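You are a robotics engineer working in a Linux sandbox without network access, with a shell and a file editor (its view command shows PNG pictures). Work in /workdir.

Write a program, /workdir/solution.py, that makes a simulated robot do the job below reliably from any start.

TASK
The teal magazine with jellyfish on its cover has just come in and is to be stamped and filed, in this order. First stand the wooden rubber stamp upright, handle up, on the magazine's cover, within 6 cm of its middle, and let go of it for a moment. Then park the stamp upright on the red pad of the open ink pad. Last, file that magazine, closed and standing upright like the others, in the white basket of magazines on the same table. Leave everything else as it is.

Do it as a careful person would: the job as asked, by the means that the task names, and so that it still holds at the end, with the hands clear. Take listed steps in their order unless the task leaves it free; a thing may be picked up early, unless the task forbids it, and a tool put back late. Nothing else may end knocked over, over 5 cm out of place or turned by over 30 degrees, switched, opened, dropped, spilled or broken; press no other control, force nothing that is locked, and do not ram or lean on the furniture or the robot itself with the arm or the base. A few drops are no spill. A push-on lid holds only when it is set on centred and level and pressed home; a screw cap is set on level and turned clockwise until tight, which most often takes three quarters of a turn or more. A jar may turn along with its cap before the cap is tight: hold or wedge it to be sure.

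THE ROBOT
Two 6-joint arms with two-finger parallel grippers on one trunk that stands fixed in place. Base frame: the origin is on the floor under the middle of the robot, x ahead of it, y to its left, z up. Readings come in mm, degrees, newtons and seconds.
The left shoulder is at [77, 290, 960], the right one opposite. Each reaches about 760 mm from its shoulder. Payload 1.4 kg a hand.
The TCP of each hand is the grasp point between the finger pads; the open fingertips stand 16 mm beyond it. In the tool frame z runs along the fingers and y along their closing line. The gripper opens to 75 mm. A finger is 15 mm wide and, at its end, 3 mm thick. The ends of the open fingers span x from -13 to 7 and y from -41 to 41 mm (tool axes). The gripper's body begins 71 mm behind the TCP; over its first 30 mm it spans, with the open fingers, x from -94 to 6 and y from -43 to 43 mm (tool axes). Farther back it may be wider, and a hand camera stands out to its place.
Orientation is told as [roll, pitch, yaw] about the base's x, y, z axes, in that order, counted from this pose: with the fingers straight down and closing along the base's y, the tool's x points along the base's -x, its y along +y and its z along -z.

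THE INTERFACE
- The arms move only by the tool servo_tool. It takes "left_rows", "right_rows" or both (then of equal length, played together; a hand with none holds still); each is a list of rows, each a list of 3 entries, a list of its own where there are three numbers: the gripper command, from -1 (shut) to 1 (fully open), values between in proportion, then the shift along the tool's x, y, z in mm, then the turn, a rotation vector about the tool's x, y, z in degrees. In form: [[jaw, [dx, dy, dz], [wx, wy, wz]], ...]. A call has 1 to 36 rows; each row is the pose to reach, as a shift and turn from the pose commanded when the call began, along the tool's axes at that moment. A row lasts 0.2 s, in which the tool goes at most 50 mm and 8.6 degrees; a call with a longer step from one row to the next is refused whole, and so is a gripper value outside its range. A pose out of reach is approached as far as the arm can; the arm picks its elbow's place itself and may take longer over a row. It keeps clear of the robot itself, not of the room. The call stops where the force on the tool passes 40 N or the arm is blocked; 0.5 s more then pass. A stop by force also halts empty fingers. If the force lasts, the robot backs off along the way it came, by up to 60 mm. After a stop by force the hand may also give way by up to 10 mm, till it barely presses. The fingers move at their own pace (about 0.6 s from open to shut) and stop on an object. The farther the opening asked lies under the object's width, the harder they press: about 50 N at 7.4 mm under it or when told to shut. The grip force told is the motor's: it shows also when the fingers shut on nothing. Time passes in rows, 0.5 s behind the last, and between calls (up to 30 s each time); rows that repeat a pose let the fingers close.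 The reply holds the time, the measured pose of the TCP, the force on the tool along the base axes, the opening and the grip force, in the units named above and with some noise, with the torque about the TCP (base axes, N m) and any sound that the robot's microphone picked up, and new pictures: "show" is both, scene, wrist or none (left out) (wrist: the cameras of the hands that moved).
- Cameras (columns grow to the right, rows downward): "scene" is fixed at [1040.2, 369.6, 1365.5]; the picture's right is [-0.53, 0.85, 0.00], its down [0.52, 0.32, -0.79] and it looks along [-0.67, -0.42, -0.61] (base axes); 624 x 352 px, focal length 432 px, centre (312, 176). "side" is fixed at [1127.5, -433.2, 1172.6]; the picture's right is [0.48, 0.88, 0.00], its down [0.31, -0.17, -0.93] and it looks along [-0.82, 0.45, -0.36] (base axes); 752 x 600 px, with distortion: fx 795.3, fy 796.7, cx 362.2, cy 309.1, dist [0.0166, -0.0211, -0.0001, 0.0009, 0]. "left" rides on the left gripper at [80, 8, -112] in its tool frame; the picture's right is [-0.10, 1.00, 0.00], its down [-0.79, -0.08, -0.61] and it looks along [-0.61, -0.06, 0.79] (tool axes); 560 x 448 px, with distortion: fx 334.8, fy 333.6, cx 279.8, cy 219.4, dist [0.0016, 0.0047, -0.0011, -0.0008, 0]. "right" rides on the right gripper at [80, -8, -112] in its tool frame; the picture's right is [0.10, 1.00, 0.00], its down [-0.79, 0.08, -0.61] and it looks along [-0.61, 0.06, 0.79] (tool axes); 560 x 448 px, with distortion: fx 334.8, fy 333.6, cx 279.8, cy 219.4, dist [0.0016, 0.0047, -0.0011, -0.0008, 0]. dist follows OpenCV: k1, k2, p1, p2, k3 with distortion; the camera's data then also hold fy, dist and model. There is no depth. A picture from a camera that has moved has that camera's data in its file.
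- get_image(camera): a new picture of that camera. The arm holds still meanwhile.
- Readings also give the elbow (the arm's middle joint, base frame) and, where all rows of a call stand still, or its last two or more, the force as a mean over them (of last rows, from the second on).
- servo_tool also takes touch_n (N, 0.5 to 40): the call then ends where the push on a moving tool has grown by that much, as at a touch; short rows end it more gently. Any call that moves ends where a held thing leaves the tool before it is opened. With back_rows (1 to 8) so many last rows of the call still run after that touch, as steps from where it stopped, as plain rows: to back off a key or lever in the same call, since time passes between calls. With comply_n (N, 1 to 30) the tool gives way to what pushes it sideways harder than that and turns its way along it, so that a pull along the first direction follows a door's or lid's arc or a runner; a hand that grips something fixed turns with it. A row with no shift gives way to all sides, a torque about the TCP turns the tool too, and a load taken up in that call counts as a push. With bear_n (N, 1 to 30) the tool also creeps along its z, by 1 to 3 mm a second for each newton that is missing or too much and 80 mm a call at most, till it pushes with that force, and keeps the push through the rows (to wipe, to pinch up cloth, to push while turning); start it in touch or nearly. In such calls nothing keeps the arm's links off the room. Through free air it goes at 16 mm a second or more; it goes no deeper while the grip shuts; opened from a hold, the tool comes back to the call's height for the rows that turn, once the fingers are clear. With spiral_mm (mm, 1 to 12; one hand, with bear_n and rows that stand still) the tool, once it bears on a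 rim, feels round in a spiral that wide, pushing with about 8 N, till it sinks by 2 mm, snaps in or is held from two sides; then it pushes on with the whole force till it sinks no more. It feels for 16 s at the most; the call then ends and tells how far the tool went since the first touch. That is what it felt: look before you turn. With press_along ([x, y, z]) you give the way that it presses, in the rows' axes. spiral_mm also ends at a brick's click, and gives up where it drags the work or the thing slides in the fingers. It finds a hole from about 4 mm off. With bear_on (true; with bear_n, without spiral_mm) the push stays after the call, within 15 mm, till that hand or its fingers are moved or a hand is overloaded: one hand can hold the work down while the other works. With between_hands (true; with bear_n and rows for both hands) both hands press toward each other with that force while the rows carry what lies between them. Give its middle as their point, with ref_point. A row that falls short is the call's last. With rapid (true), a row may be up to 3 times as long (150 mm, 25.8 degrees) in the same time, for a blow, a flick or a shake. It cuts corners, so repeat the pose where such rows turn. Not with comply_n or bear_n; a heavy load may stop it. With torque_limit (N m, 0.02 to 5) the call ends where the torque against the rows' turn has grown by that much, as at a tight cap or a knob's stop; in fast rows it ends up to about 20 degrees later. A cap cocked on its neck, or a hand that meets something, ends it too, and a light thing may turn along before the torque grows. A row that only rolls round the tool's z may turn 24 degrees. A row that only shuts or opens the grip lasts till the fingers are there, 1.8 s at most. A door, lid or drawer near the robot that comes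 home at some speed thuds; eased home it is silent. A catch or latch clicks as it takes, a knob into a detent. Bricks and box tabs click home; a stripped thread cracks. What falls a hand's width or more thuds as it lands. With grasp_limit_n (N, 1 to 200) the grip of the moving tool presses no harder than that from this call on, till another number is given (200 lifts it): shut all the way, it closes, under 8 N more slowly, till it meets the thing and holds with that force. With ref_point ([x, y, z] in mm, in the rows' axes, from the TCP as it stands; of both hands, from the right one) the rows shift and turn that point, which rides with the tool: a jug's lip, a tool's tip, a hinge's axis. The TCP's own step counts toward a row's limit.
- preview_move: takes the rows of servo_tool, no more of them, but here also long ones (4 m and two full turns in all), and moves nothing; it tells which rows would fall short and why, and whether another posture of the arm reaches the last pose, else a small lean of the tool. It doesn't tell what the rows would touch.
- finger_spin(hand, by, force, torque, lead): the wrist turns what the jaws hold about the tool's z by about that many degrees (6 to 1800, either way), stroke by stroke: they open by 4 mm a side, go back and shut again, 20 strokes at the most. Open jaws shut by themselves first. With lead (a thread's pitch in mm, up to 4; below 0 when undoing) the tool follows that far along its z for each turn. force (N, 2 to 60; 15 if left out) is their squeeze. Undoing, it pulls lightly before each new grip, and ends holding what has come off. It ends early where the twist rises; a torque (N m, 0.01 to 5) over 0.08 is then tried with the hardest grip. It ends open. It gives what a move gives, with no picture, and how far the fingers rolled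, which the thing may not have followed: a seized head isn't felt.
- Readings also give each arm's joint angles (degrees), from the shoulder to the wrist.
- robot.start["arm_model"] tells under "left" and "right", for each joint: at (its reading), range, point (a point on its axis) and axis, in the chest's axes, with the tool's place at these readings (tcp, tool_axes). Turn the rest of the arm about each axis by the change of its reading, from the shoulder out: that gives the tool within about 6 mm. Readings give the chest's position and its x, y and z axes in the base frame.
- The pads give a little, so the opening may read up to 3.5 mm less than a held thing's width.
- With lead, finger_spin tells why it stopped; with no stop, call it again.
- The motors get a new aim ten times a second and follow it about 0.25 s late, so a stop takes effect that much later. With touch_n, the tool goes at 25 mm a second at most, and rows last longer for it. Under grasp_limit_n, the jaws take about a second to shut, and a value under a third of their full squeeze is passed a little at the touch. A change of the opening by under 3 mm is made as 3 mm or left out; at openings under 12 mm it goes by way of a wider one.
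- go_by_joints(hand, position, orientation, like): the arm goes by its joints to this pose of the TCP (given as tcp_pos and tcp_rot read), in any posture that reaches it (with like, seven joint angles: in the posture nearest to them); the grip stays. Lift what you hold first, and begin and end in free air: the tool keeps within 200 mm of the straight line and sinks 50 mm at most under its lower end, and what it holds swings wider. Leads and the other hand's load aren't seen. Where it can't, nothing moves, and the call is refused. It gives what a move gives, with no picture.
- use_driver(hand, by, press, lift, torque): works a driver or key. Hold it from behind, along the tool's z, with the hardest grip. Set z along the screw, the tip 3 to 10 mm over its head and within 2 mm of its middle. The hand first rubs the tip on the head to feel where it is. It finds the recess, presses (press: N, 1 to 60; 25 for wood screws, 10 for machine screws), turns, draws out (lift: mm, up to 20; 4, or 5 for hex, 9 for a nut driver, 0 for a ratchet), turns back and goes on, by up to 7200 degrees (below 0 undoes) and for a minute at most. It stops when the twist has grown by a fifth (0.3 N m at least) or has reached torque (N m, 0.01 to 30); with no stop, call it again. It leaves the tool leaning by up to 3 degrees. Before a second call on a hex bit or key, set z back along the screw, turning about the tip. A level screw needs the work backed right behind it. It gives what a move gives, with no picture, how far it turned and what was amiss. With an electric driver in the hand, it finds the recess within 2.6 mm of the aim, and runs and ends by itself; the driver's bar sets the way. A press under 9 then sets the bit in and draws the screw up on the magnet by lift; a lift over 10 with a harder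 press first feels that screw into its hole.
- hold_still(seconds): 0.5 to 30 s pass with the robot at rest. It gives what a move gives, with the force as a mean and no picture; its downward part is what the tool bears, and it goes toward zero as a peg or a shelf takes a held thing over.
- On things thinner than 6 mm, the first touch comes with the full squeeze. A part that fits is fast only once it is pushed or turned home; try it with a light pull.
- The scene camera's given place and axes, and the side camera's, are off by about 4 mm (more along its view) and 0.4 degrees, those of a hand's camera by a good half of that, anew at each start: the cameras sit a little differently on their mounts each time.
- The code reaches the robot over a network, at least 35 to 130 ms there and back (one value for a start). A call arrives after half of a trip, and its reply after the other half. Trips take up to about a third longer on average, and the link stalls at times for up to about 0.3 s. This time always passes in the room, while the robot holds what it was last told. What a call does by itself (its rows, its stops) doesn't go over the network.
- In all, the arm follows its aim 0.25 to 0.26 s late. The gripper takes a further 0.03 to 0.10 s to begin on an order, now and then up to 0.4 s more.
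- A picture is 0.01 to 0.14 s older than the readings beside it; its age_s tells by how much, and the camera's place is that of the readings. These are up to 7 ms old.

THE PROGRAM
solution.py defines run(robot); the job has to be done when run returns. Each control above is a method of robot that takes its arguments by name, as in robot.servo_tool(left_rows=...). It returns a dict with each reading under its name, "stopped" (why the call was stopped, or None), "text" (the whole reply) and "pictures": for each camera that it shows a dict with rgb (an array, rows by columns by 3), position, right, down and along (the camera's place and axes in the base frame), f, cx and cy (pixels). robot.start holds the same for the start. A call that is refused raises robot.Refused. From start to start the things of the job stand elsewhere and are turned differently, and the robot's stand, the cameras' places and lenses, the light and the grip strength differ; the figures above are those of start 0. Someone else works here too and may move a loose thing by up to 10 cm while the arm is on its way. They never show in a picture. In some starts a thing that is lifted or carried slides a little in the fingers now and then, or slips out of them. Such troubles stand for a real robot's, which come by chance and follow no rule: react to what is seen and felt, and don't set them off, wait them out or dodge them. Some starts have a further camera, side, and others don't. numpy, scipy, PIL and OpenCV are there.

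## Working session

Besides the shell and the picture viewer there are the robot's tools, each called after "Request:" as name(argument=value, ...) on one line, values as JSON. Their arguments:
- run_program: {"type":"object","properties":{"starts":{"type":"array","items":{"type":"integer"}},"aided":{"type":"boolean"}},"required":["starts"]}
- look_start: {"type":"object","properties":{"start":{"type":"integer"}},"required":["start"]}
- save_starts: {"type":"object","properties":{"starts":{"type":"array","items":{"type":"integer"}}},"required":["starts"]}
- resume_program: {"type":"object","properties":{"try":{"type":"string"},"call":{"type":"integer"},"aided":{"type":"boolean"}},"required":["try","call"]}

Start 0 reads:
t: 0.0
left_tcp_pos: [309.2, 121.6, 987.3]
left_tcp_rot: [-0.5, 0.1, -0.3]
left_force: [-0.2, 0.0, -0.3]
left_moment: [0.0, 0.01, 0.05]
left_width: 74.9
left_grip_force: 0.0
left_joint angles: [31.1, 15.5, 0.0, 85.2, 79.1, 89.5, 30.8]
left_elbow: [137.9, 253.0, 1214.0]
right_tcp_pos: [313.8, -114.8, 986.7]
right_tcp_rot: [-0.2, -0.2, 0.2]
right_force: [-0.1, -0.3, 0.7]
right_moment: [-0.01, 0.04, 0.02]
right_width: 74.9
right_grip_force: 0.0
right_joint angles: [32.1, 17.3, 0.0, 82.9, 79.6, 90.3, 31.9]
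right_elbow: [143.8, -248.1, 1211.8]
chest position: [-0.2, 0.1, 959.9]
chest axes: [[1.0, -0.0002, 0.0], [0.0002, 1.0, 0.0], [0.0, 0.0, 1.0]]
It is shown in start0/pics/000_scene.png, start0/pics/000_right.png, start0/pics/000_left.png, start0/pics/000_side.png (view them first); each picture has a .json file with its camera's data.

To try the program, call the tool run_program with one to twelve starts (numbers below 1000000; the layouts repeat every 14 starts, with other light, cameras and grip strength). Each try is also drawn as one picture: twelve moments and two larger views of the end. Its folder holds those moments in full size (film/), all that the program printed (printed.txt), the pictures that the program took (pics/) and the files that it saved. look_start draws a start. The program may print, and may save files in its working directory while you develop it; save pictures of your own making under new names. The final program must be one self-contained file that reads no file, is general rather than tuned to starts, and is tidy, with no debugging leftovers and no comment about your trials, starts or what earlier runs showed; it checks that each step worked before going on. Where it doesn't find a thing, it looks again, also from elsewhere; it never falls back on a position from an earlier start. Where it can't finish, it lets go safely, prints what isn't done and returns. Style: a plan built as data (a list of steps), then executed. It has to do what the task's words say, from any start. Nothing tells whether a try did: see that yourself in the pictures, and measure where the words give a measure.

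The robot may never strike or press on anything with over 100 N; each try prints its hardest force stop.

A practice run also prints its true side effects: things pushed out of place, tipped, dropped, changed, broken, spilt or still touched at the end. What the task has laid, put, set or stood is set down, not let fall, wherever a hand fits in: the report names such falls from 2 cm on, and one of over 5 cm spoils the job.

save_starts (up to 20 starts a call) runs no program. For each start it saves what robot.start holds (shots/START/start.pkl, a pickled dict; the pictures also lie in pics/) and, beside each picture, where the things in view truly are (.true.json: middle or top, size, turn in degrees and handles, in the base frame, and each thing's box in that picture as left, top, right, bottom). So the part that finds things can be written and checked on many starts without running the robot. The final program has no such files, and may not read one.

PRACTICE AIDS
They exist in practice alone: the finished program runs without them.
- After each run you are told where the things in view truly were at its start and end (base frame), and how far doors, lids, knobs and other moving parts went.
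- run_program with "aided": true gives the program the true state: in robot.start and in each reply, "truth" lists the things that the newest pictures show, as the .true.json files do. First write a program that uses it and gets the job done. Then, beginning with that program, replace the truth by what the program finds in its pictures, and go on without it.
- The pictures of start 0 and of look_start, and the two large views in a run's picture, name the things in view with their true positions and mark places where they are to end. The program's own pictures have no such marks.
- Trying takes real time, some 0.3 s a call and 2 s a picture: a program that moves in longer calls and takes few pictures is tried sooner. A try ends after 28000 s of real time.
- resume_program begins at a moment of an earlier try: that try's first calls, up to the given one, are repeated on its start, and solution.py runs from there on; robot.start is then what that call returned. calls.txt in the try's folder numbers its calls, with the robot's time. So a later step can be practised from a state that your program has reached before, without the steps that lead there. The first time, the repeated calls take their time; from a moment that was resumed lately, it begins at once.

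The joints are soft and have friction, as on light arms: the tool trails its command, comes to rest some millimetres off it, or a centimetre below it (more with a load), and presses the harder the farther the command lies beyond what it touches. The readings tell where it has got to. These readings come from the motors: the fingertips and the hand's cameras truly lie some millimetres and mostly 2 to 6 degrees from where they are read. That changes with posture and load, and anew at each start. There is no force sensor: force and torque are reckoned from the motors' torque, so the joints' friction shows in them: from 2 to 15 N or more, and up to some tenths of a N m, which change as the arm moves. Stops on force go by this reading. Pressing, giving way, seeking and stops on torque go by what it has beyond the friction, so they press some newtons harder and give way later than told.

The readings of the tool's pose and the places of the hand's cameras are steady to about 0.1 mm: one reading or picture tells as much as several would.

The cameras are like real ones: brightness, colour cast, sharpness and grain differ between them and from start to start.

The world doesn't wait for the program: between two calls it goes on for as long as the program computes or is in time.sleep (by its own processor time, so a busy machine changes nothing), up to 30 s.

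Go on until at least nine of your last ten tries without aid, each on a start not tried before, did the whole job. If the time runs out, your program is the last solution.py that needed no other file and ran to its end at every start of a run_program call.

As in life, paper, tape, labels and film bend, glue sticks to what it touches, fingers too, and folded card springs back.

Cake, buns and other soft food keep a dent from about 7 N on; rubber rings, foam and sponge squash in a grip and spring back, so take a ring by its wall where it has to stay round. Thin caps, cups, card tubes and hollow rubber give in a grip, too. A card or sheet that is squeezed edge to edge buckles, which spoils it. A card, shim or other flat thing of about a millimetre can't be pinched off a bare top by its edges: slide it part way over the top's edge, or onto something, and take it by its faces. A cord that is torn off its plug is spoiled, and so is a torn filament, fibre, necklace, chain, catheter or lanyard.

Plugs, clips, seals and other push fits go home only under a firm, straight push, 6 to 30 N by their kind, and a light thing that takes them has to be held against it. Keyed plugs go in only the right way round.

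```bash
cd /workdir; ls -laR . | head -60; for f in start0/pics/*.json; do echo $f; cat $f; echo; done; nproc; free -g; python3 -V; pip list 2>/dev/null
```

```text
.:
total 16
drwxr-xr-x  4 agent agent 4096 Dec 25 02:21 .
drwxr-xr-x 22 root  root  4096 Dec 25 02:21 ..
drwxr-xr-x  2 agent agent 4096 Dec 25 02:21 pics
drwxr-xr-x  3 agent agent 4096 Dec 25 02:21 start0

./pics:
total 8
drwxr-xr-x 2 agent agent 4096 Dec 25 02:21 .
drwxr-xr-x 4 agent agent 4096 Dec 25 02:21 ..

./start0:
total 12
drwxr-xr-x 3 agent agent 4096 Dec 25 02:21 .
drwxr-xr-x 4 agent agent 4096 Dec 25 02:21 ..
drwxr-xr-x 2 agent agent 4096 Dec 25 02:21 pics

./start0/pics:
total 1604
drwxr-xr-x 2 agent agent   4096 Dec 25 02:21 .
drwxr-xr-x 3 agent agent   4096 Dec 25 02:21 ..
-rw-r--r-- 1 agent agent    276 Jan  1  1970 000_left.json
-rw-r--r-- 1 agent agent 340690 Jan  1  1970 000_left.png
-rw-r--r-- 1 agent agent    275 Jan  1  1970 000_right.json
-rw-r--r-- 1 agent agent 343787 Jan  1  1970 000_right.png
-rw-r--r-- 1 agent agent    197 Jan  1  1970 000_scene.json
-rw-r--r-- 1 agent agent 294213 Jan  1  1970 000_scene.png
-rw-r--r-- 1 agent agent    275 Jan  1  1970 000_side.json
-rw-r--r-- 1 agent agent 631678 Jan  1  1970 000_side.png
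start0/pics/000_left.json
{"position": [228.2, 130.4, 1099.1], "right": [0.104, 0.9946, -0.0074], "down": [0.7883, -0.0779, 0.6105], "along": [0.6065, -0.0693, -0.7921], "f": 334.8, "cx": 279.8, "cy": 219.4, "fy": 333.6, "dist": [0.0016, 0.0047, -0.0011, -0.0008, 0], "model": "radial", "age_s": 0.045}
start0/pics/000_right.json
{"position": [233.0, -122.8, 1098.3], "right": [-0.0997, 0.995, -0.0024], "down": [0.7846, 0.0801, 0.6148], "along": [0.6119, 0.0595, -0.7887], "f": 334.8, "cx": 279.8, "cy": 219.4, "fy": 333.6, "dist": [0.0016, 0.0047, -0.0011, -0.0008, 0], "model": "radial", "age_s": 0.04}
start0/pics/000_scene.json
{"position": [1040.2, 369.6, 1365.5], "right": [-0.5296, 0.8483, 0.0], "down": [0.5199, 0.3246, -0.7901], "along": [-0.6703, -0.4184, -0.6129], "f": 431.5, "cx": 312.0, "cy": 176.0, "age_s": 0.027}
start0/pics/000_side.json
{"position": [1127.5, -433.2, 1172.6], "right": [0.4788, 0.8779, 0.0], "down": [0.3146, -0.1716, -0.9336], "along": [-0.8196, 0.447, -0.3583], "f": 795.3, "cx": 362.2, "cy": 309.1, "fy": 796.7, "dist": [0.0166, -0.0211, -0.0001, 0.0009, 0], "model": "radial", "age_s": 0.024}
2
               total        used        free      shared  buff/cache   available
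Mem:               3           0           3           0           0           3
Swap:              0           0           0
Python 3.13.15
```

View /workdir/start0/pics/000_scene.png

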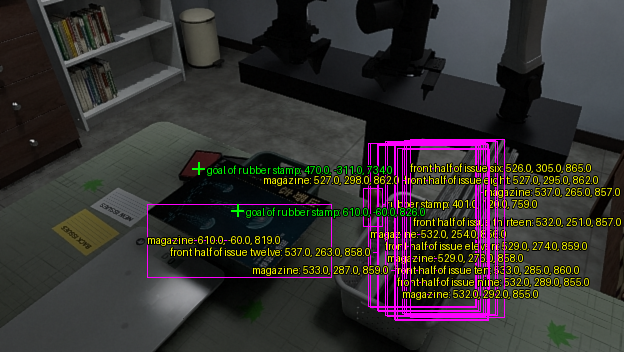

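View /workdir/start0/pics/000_side.png

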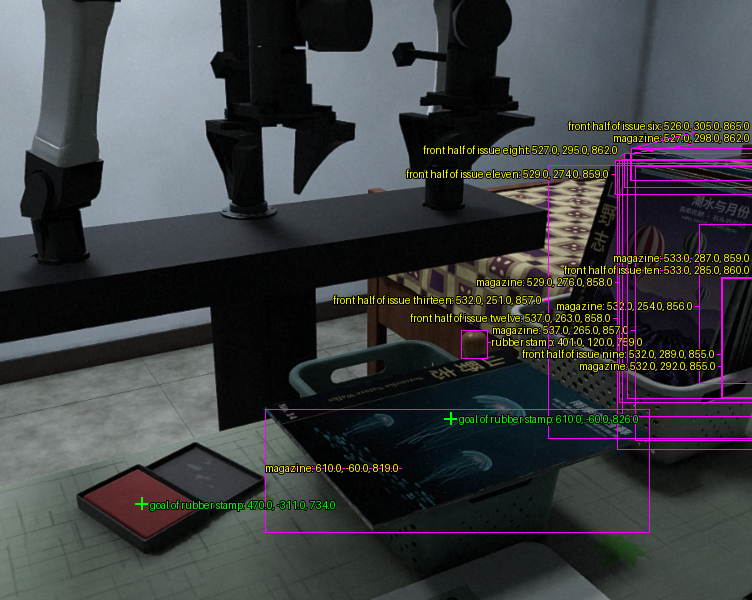

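View /workdir/start0/pics/000_left.png

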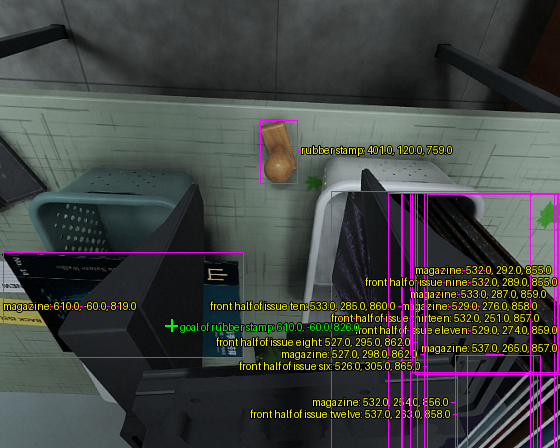

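View /workdir/start0/pics/000_right.png

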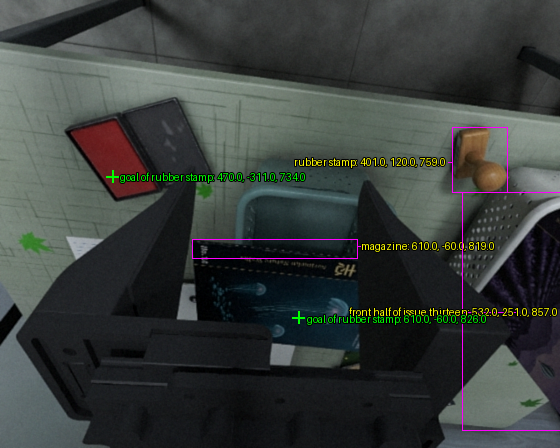

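Request:
save_starts(starts=[0,1,2,3,4,5,6,7,8,9,10,11,12,13])

```text
shots/0: start.pkl, pics/000_scene.true.json, pics/000_right.true.json, pics/000_left.true.json, pics/000_side.true.json
shots/1: start.pkl, pics/000_scene.true.json, pics/000_right.true.json, pics/000_left.true.json, pics/000_side.true.json
shots/2: start.pkl, pics/000_scene.true.json, pics/000_right.true.json, pics/000_left.true.json, pics/000_side.true.json
shots/3: start.pkl, pics/000_scene.true.json, pics/000_right.true.json, pics/000_left.true.json, pics/000_side.true.json
shots/4: start.pkl, pics/000_scene.true.json, pics/000_right.true.json, pics/000_left.true.json, pics/000_side.true.json
shots/5: start.pkl, pics/000_scene.true.json, pics/000_right.true.json, pics/000_left.true.json, pics/000_side.true.json
shots/6: start.pkl, pics/000_scene.true.json, pics/000_right.true.json, pics/000_left.true.json, pics/000_side.true.json
shots/7: start.pkl, pics/000_scene.true.json, pics/000_right.true.json, pics/000_left.true.json, pics/000_side.true.json
shots/8: start.pkl, pics/000_scene.true.json, pics/000_right.true.json, pics/000_left.true.json, pics/000_side.true.json
shots/9: start.pkl, pics/000_scene.true.json, pics/000_right.true.json, pics/000_left.true.json, pics/000_side.true.json
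shots/10: start.pkl, pics/000_scene.true.json, pics/000_right.true.json, pics/000_left.true.json, pics/000_side.true.json
shots/11: start.pkl, pics/000_scene.true.json, pics/000_right.true.json, pics/000_left.true.json, pics/000_side.true.json
shots/12: start.pkl, pics/000_scene.true.json, pics/000_right.true.json, pics/000_left.true.json, pics/000_side.true.json
shots/13: start.pkl, pics/000_scene.true.json, pics/000_right.true.json, pics/000_left.true.json, pics/000_side.true.json
```

```bash
cd /workdir; ls shots/0 shots/0/pics; cat shots/0/pics/000_scene.true.json; echo; cat shots/0/pics/000_left.true.json; python3 -c "
import pickle
s=pickle.load(open('shots/0/start.pkl','rb'))
for k,v in s.items():
    if k=='pictures':
        for c,p in v.items(): print(c,{a:(b if a!='rgb' else b.shape) for a,b in p.items()})
    else: print(k,':',v)
"; python3 -c "import numpy,scipy,cv2,PIL;print(numpy.__version__,scipy.__version__,cv2.__version__,PIL.__version__)"; python3 -c "import matplotlib"; python3 -c "import sklearn"; python3 -c "import torch"; python3 -c "import mujoco"; which gcc g++
```

```text
shots/0:
pics
start.pkl

shots/0/pics:
000_left.json
000_left.png
000_left.true.json
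000_right.json
000_right.png
000_right.true.json
000_scene.json
000_scene.png
000_scene.true.json
000_side.json
000_side.png
000_side.true.json
{"time_s": 0.0, "things": [{"name": "rubber stamp", "centre": [401.0, 120.0, 759.0], "size": [62.0, 32.0, 78.0], "yaw": 18.0, "tilt": 0, "foot_top_z": [720.0, 798.0], "handles": [[401.0, 120.0, 781.0]], "box": [363, 188, 382, 226]}, {"name": "magazine", "centre": [610.0, -60.0, 819.0], "size": [205.0, 275.0, 2.0], "yaw": 0.0, "tilt": 0, "foot_top_z": [818.0, 820.0], "box": [147, 204, 331, 277]}, {"name": "ink pad", "top": [470.0, -311.0, 734.0], "size": [96.0, 58.0], "yaw": 22.0}, {"name": "front half of issue thirteen", "centre": [532.0, 251.0, 857.0], "handles": [[630.0, 251.0, 857.0]], "moves": "turns", "axis": [0.0, -0.26, -0.97], "pivot": [429.0, 252.0, 856.0], "now": -0.0, "shut_open": [0.0, 178.0], "box": [368, 143, 475, 306]}, {"name": "magazine", "centre": [532.0, 254.0, 856.0], "size": [205.0, 275.0, 2.0], "yaw": 0.0, "tilt": 75, "foot_top_z": [723.0, 989.0], "box": [370, 143, 476, 307]}, {"name": "front half of issue eleven", "centre": [529.0, 274.0, 859.0], "handles": [[628.0, 274.0, 859.0]], "moves": "turns", "axis": [0.0, -0.18, -0.98], "pivot": [427.0, 275.0, 859.0], "now": -0.0, "shut_open": [0.0, 178.0], "box": [385, 141, 483, 315]}, {"name": "front half of issue twelve", "centre": [537.0, 263.0, 858.0], "handles": [[636.0, 263.0, 858.0]], "moves": "turns", "axis": [0.0, -0.22, -0.98], "pivot": [435.0, 264.0, 858.0], "now": -0.0, "shut_open": [0.0, 178.0], "box": [377, 144, 478, 310]}, {"name": "magazine", "centre": [529.0, 276.0, 858.0], "size": [205.0, 275.0, 2.0], "yaw": 0.0, "tilt": 80, "foot_top_z": [723.0, 994.0], "box": [387, 142, 485, 316]}, {"name": "magazine", "centre": [537.0, 265.0, 857.0], "size": [205.0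, 275.0, 2.0], "yaw": 0.0, "tilt": 77, "foot_top_z": [723.0, 992.0], "box": [378, 145, 480, 311]}, {"name": "front half of issue ten", "centre": [533.0, 285.0, 860.0], "handles": [[632.0, 284.0, 860.0]], "moves": "turns", "axis": [0.0, -0.14, -0.99], "pivot": [431.0, 286.0, 859.0], "now": -0.0, "shut_open": [0.0, 178.0], "box": [394, 143, 487, 319]}, {"name": "front half of issue eight", "centre": [527.0, 295.0, 862.0], "handles": [[626.0, 295.0, 862.0]], "moves": "turns", "axis": [0.0, -0.14, -0.99], "pivot": [425.0, 296.0, 862.0], "now": -0.0, "shut_open": [0.0, 178.0], "box": [404, 140, 495, 314]}, {"name": "magazine", "centre": [533.0, 287.0, 859.0], "size": [205.0, 275.0, 2.0], "yaw": 0.0, "tilt": 82, "foot_top_z": [723.0, 996.0], "box": [395, 144, 488, 320]}, {"name": "magazine", "centre": [527.0, 298.0, 862.0], "size": [205.0, 280.0, 2.0], "yaw": 0.0, "tilt": 82, "foot_top_z": [723.0, 1001.0], "box": [406, 141, 497, 315]}, {"name": "front half of issue nine", "centre": [532.0, 289.0, 855.0], "handles": [[631.0, 289.0, 855.0]], "moves": "turns", "axis": [0.0, -0.14, -0.99], "pivot": [430.0, 290.0, 855.0], "now": -0.0, "shut_open": [0.0, 178.0], "box": [397, 148, 488, 320]}, {"name": "front half of issue six", "centre": [526.0, 305.0, 865.0], "handles": [[625.0, 305.0, 865.0]], "moves": "turns", "axis": [0.0, -0.14, -0.99], "pivot": [424.0, 307.0, 864.0], "now": -0.0, "shut_open": [0.0, 178.0], "box": [410, 139, 504, 317]}, {"name": "magazine", "centre": [532.0, 292.0, 855.0], "size": [205.0, 266.0, 2.0], "yaw": 0.0, "tilt": 82, "foot_top_z": [723.0, 987.0], "box": [402, 149, 489, 313]}]}
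{"time_s": 0.0, "things": [{"name": "rubber stamp", "centre": [401.0, 120.0, 759.0], "size": [62.0, 32.0, 78.0], "yaw": 18.0, "tilt": 0, "foot_top_z": [720.0, 798.0], "handles": [[401.0, 120.0, 781.0]], "box": [260, 120, 297, 183]}, {"name": "magazine", "centre": [610.0, -60.0, 819.0], "size": [205.0, 275.0, 2.0], "yaw": 0.0, "tilt": 0, "foot_top_z": [818.0, 820.0], "box": [3, 252, 243, 357]}, {"name": "ink pad", "top": [470.0, -311.0, 734.0], "size": [96.0, 58.0], "yaw": 22.0}, {"name": "front half of issue thirteen", "centre": [532.0, 251.0, 857.0], "handles": [[630.0, 251.0, 857.0]], "moves": "turns", "axis": [0.0, -0.26, -0.97], "pivot": [429.0, 252.0, 856.0], "now": -0.0, "shut_open": [0.0, 178.0], "box": [331, 191, 530, 451]}, {"name": "magazine", "centre": [532.0, 254.0, 856.0], "size": [205.0, 275.0, 2.0], "yaw": 0.0, "tilt": 75, "foot_top_z": [723.0, 989.0], "box": [455, 355, 533, 451]}, {"name": "front half of issue eleven", "centre": [529.0, 274.0, 859.0], "handles": [[628.0, 274.0, 859.0]], "moves": "turns", "axis": [0.0, -0.18, -0.98], "pivot": [427.0, 275.0, 859.0], "now": -0.0, "shut_open": [0.0, 178.0], "box": [388, 193, 554, 451]}, {"name": "front half of issue twelve", "centre": [537.0, 263.0, 858.0], "handles": [[636.0, 263.0, 858.0]], "moves": "turns", "axis": [0.0, -0.22, -0.98], "pivot": [435.0, 264.0, 858.0], "now": -0.0, "shut_open": [0.0, 178.0], "box": [457, 374, 537, 451]}, {"name": "magazine", "centre": [529.0, 276.0, 858.0], "size": [205.0, 275.0, 2.0], "yaw": 0.0, "tilt": 80, "foot_top_z": [723.0, 994.0], "box": [401, 193, 557, 451]}, {"name": "magazine", "centre": [537.0, 265.0, 857.0], "size": [205.0, 275.0, 2.0], "yaw": 0.0, "tilt": 77, "foot_top_z": [723.0, 992.0], "box": [467, 355, 540, 451]}, {"name": "front half of issue ten", "centre":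 [533.0, 285.0, 860.0], "handles": [[632.0, 284.0, 860.0]], "moves": "turns", "axis": [0.0, -0.14, -0.99], "pivot": [431.0, 286.0, 859.0], "now": -0.0, "shut_open": [0.0, 178.0], "box": [402, 193, 561, 452]}, {"name": "front half of issue eight", "centre": [527.0, 295.0, 862.0], "handles": [[626.0, 295.0, 862.0]], "moves": "turns", "axis": [0.0, -0.14, -0.99], "pivot": [425.0, 296.0, 862.0], "now": -0.0, "shut_open": [0.0, 178.0], "box": [417, 193, 573, 452]}, {"name": "magazine", "centre": [533.0, 287.0, 859.0], "size": [205.0, 275.0, 2.0], "yaw": 0.0, "tilt": 82, "foot_top_z": [723.0, 996.0], "box": [410, 193, 565, 452]}, {"name": "magazine", "centre": [527.0, 298.0, 862.0], "size": [205.0, 280.0, 2.0], "yaw": 0.0, "tilt": 82, "foot_top_z": [723.0, 1001.0], "box": [424, 193, 573, 452]}, {"name": "front half of issue nine", "centre": [532.0, 289.0, 855.0], "handles": [[631.0, 289.0, 855.0]], "moves": "turns", "axis": [0.0, -0.14, -0.99], "pivot": [430.0, 290.0, 855.0], "now": -0.0, "shut_open": [0.0, 178.0], "box": [412, 193, 558, 372]}, {"name": "front half of issue six", "centre": [526.0, 305.0, 865.0], "handles": [[625.0, 305.0, 865.0]], "moves": "turns", "axis": [0.0, -0.14, -0.99], "pivot": [424.0, 307.0, 864.0], "now": -0.0, "shut_open": [0.0, 178.0], "box": [427, 194, 573, 452]}, {"name": "magazine", "centre": [532.0, 292.0, 855.0], "size": [205.0, 266.0, 2.0], "yaw": 0.0, "tilt": 82, "foot_top_z": [723.0, 987.0], "box": [415, 193, 561, 374]}]}stopped : None
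text : t: 0.0
left_tcp_pos: [309.2, 121.6, 987.3]
left_tcp_rot: [-0.5, 0.1, -0.3]
left_force: [-0.2, 0.0, -0.3]
left_moment: [0.0, 0.01, 0.05]
left_width: 74.9
left_grip_force: 0.0
left_joint angles: [31.1, 15.5, 0.0, 85.2, 79.1, 89.5, 30.8]
left_elbow: [137.9, 253.0, 1214.0]
right_tcp_pos: [313.8, -114.8, 986.7]
right_tcp_rot: [-0.2, -0.2, 0.2]
right_force: [-0.1, -0.3, 0.7]
right_moment: [-0.01, 0.04, 0.02]
right_width: 74.9
right_grip_force: 0.0
right_joint angles: [32.1, 17.3, 0.0, 82.9, 79.6, 90.3, 31.9]
right_elbow: [143.8, -248.1, 1211.8]
chest position: [-0.2, 0.1, 959.9]
chest axes: [[1.0, -0.0002, 0.0], [0.0002, 1.0, 0.0], [0.0, 0.0, 1.0]]
t : 0.0
left_tcp_pos : [309.2, 121.6, 987.3]
left_tcp_rot : [-0.5, 0.1, -0.3]
left_force : [-0.2, 0.0, -0.3]
left_moment : [0.0, 0.01, 0.05]
left_width : 74.9
left_grip_force : 0.0
left_joint angles : [31.1, 15.5, 0.0, 85.2, 79.1, 89.5, 30.8]
left_elbow : [137.9, 253.0, 1214.0]
right_tcp_pos : [313.8, -114.8, 986.7]
right_tcp_rot : [-0.2, -0.2, 0.2]
right_force : [-0.1, -0.3, 0.7]
right_moment : [-0.01, 0.04, 0.02]
right_width : 74.9
right_grip_force : 0.0
right_joint angles : [32.1, 17.3, 0.0, 82.9, 79.6, 90.3, 31.9]
right_elbow : [143.8, -248.1, 1211.8]
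chest position : [-0.2, 0.1, 959.9]
chest axes : [[1.0, -0.0002, 0.0], [0.0002, 1.0, 0.0], [0.0, 0.0, 1.0]]
scene {'position': array([1040.2,  369.6, 1365.5]), 'right': array([-0.5296,  0.8483,  0.    ]), 'down': array([ 0.5199,  0.3246, -0.7901]), 'along': array([-0.6703, -0.4184, -0.6129]), 'f': 431.5, 'cx': 312.0, 'cy': 176.0, 'age_s': 0.027, 'rgb': (352, 624, 3)}
right {'position': array([ 233. , -122.8, 1098.3]), 'right': array([-0.0997,  0.995 , -0.0024]), 'down': array([0.7846, 0.0801, 0.6148]), 'along': array([ 0.6119,  0.0595, -0.7887]), 'f': 334.8, 'cx': 279.8, 'cy': 219.4, 'fy': 333.6, 'dist': array([ 0.0016,  0.0047, -0.0011, -0.0008,  0.    ]), 'model': 'radial', 'age_s': 0.04, 'rgb': (448, 560, 3)}
left {'position': array([ 228.2,  130.4, 1099.1]), 'right': array([ 0.104 ,  0.9946, -0.0074]), 'down': array([ 0.7883, -0.0779,  0.6105]), 'along': array([ 0.6065, -0.0693, -0.7921]), 'f': 334.8, 'cx': 279.8, 'cy': 219.4, 'fy': 333.6, 'dist': array([ 0.0016,  0.0047, -0.0011, -0.0008,  0.    ]), 'model': 'radial', 'age_s': 0.045, 'rgb': (448, 560, 3)}
side {'position': array([1127.5, -433.2, 1172.6]), 'right': array([0.4788, 0.8779, 0.    ]), 'down': array([ 0.3146, -0.1716, -0.9336]), 'along': array([-0.8196,  0.447 , -0.3583]), 'f': 795.3, 'cx': 362.2, 'cy': 309.1, 'fy': 796.7, 'dist': array([ 0.0166, -0.0211, -0.0001,  0.0009,  0.    ]), 'model': 'radial', 'age_s': 0.024, 'rgb': (600, 752, 3)}
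arm_model : {'left': {'at': [31.12, 15.53, 0.0, 85.21, 79.1, 89.51, 30.82], 'range': [[-148.0, 173.0], [-88.0, 118.0], [0.0, 0.0], [2.0, 175.0], [-88.0, 88.0], [2.0, 178.0], [-118.0, 118.0]], 'point': [[60.0, 300.0, -40.9], [77.1, 289.6, 0.0], [77.1, 289.6, 0.0], [137.6, 253.1, 254.4], [353.3, 122.9, 267.7], [387.3, 102.4, 193.8], [353.4, 122.5, 158.4]], 'axis': [[0.0, 0.0, -1.0], [0.5168, 0.8561, 0.0], [0.0, 0.0, 0.0], [0.5168, 0.8561, 0.0], [0.5168, 0.8561, 0.0], [0.8561, -0.5168, 0.0029], [0.0019, 0.0088, 1.0]], 'slides': [False, False, False, False, False, False, False], 'tcp': [309.1, 121.6, 27.5], 'tool_axes': [[-1.0, 0.0053, 0.0019], [0.0052, 0.9999, -0.0088], [-0.0019, -0.0088, -1.0]]}, 'right': {'at': [32.08, 17.33, 0.0, 82.94, 79.63, 90.29, 31.88], 'range': [[-148.0, 173.0], [-88.0, 118.0], [0.0, 0.0], [2.0, 175.0], [-88.0, 88.0], [2.0, 178.0], [-118.0, 118.0]], 'point': [[60.0, -300.0, -40.9], [76.9, -289.4, 0.0], [76.9, -289.4, 0.0], [143.6, -247.6, 252.0], [356.9, -113.9, 267.4], [390.5, -92.9, 193.4], [357.2, -114.0, 158.1]], 'axis': [[0.0, 0.0, 1.0], [-0.5311, 0.8473, 0.0], [0.0, 0.0, 0.0], [-0.5311, 0.8473, 0.0], [-0.5311, 0.8473, 0.0], [-0.8473, -0.5311, -0.0017], [0.0041, -0.0035, -1.0]], 'slides': [False, False, False, False, False, False, False], 'tcp': [313.7, -114.6, 26.9], 'tool_axes': [[-1.0, -0.0034, -0.0041], [-0.0034, 1.0, -0.0035], [0.0041, -0.0035, -1.0]]}}
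2.3.5 1.16.1 4.12.0 12.3.0Traceback (most recent call last):
  File "<string>", line 1, in <module>
    import matplotlib
ModuleNotFoundError: No module named 'matplotlib'
Traceback (most recent call last):
  File "<string>", line 1, in <module>
    import sklearn
ModuleNotFoundError: No module named 'sklearn'
Traceback (most recent call last):
  File "<string>", line 1, in <module>
    import torch
ModuleNotFoundError: No module named 'torch'
which: no gcc in (/usr/local/sbin:/usr/local/bin:/usr/sbin:/usr/bin:/sbin:/bin)
which: no g++ in (/usr/local/sbin:/usr/local/bin:/usr/sbin:/usr/bin:/sbin:/bin)
```

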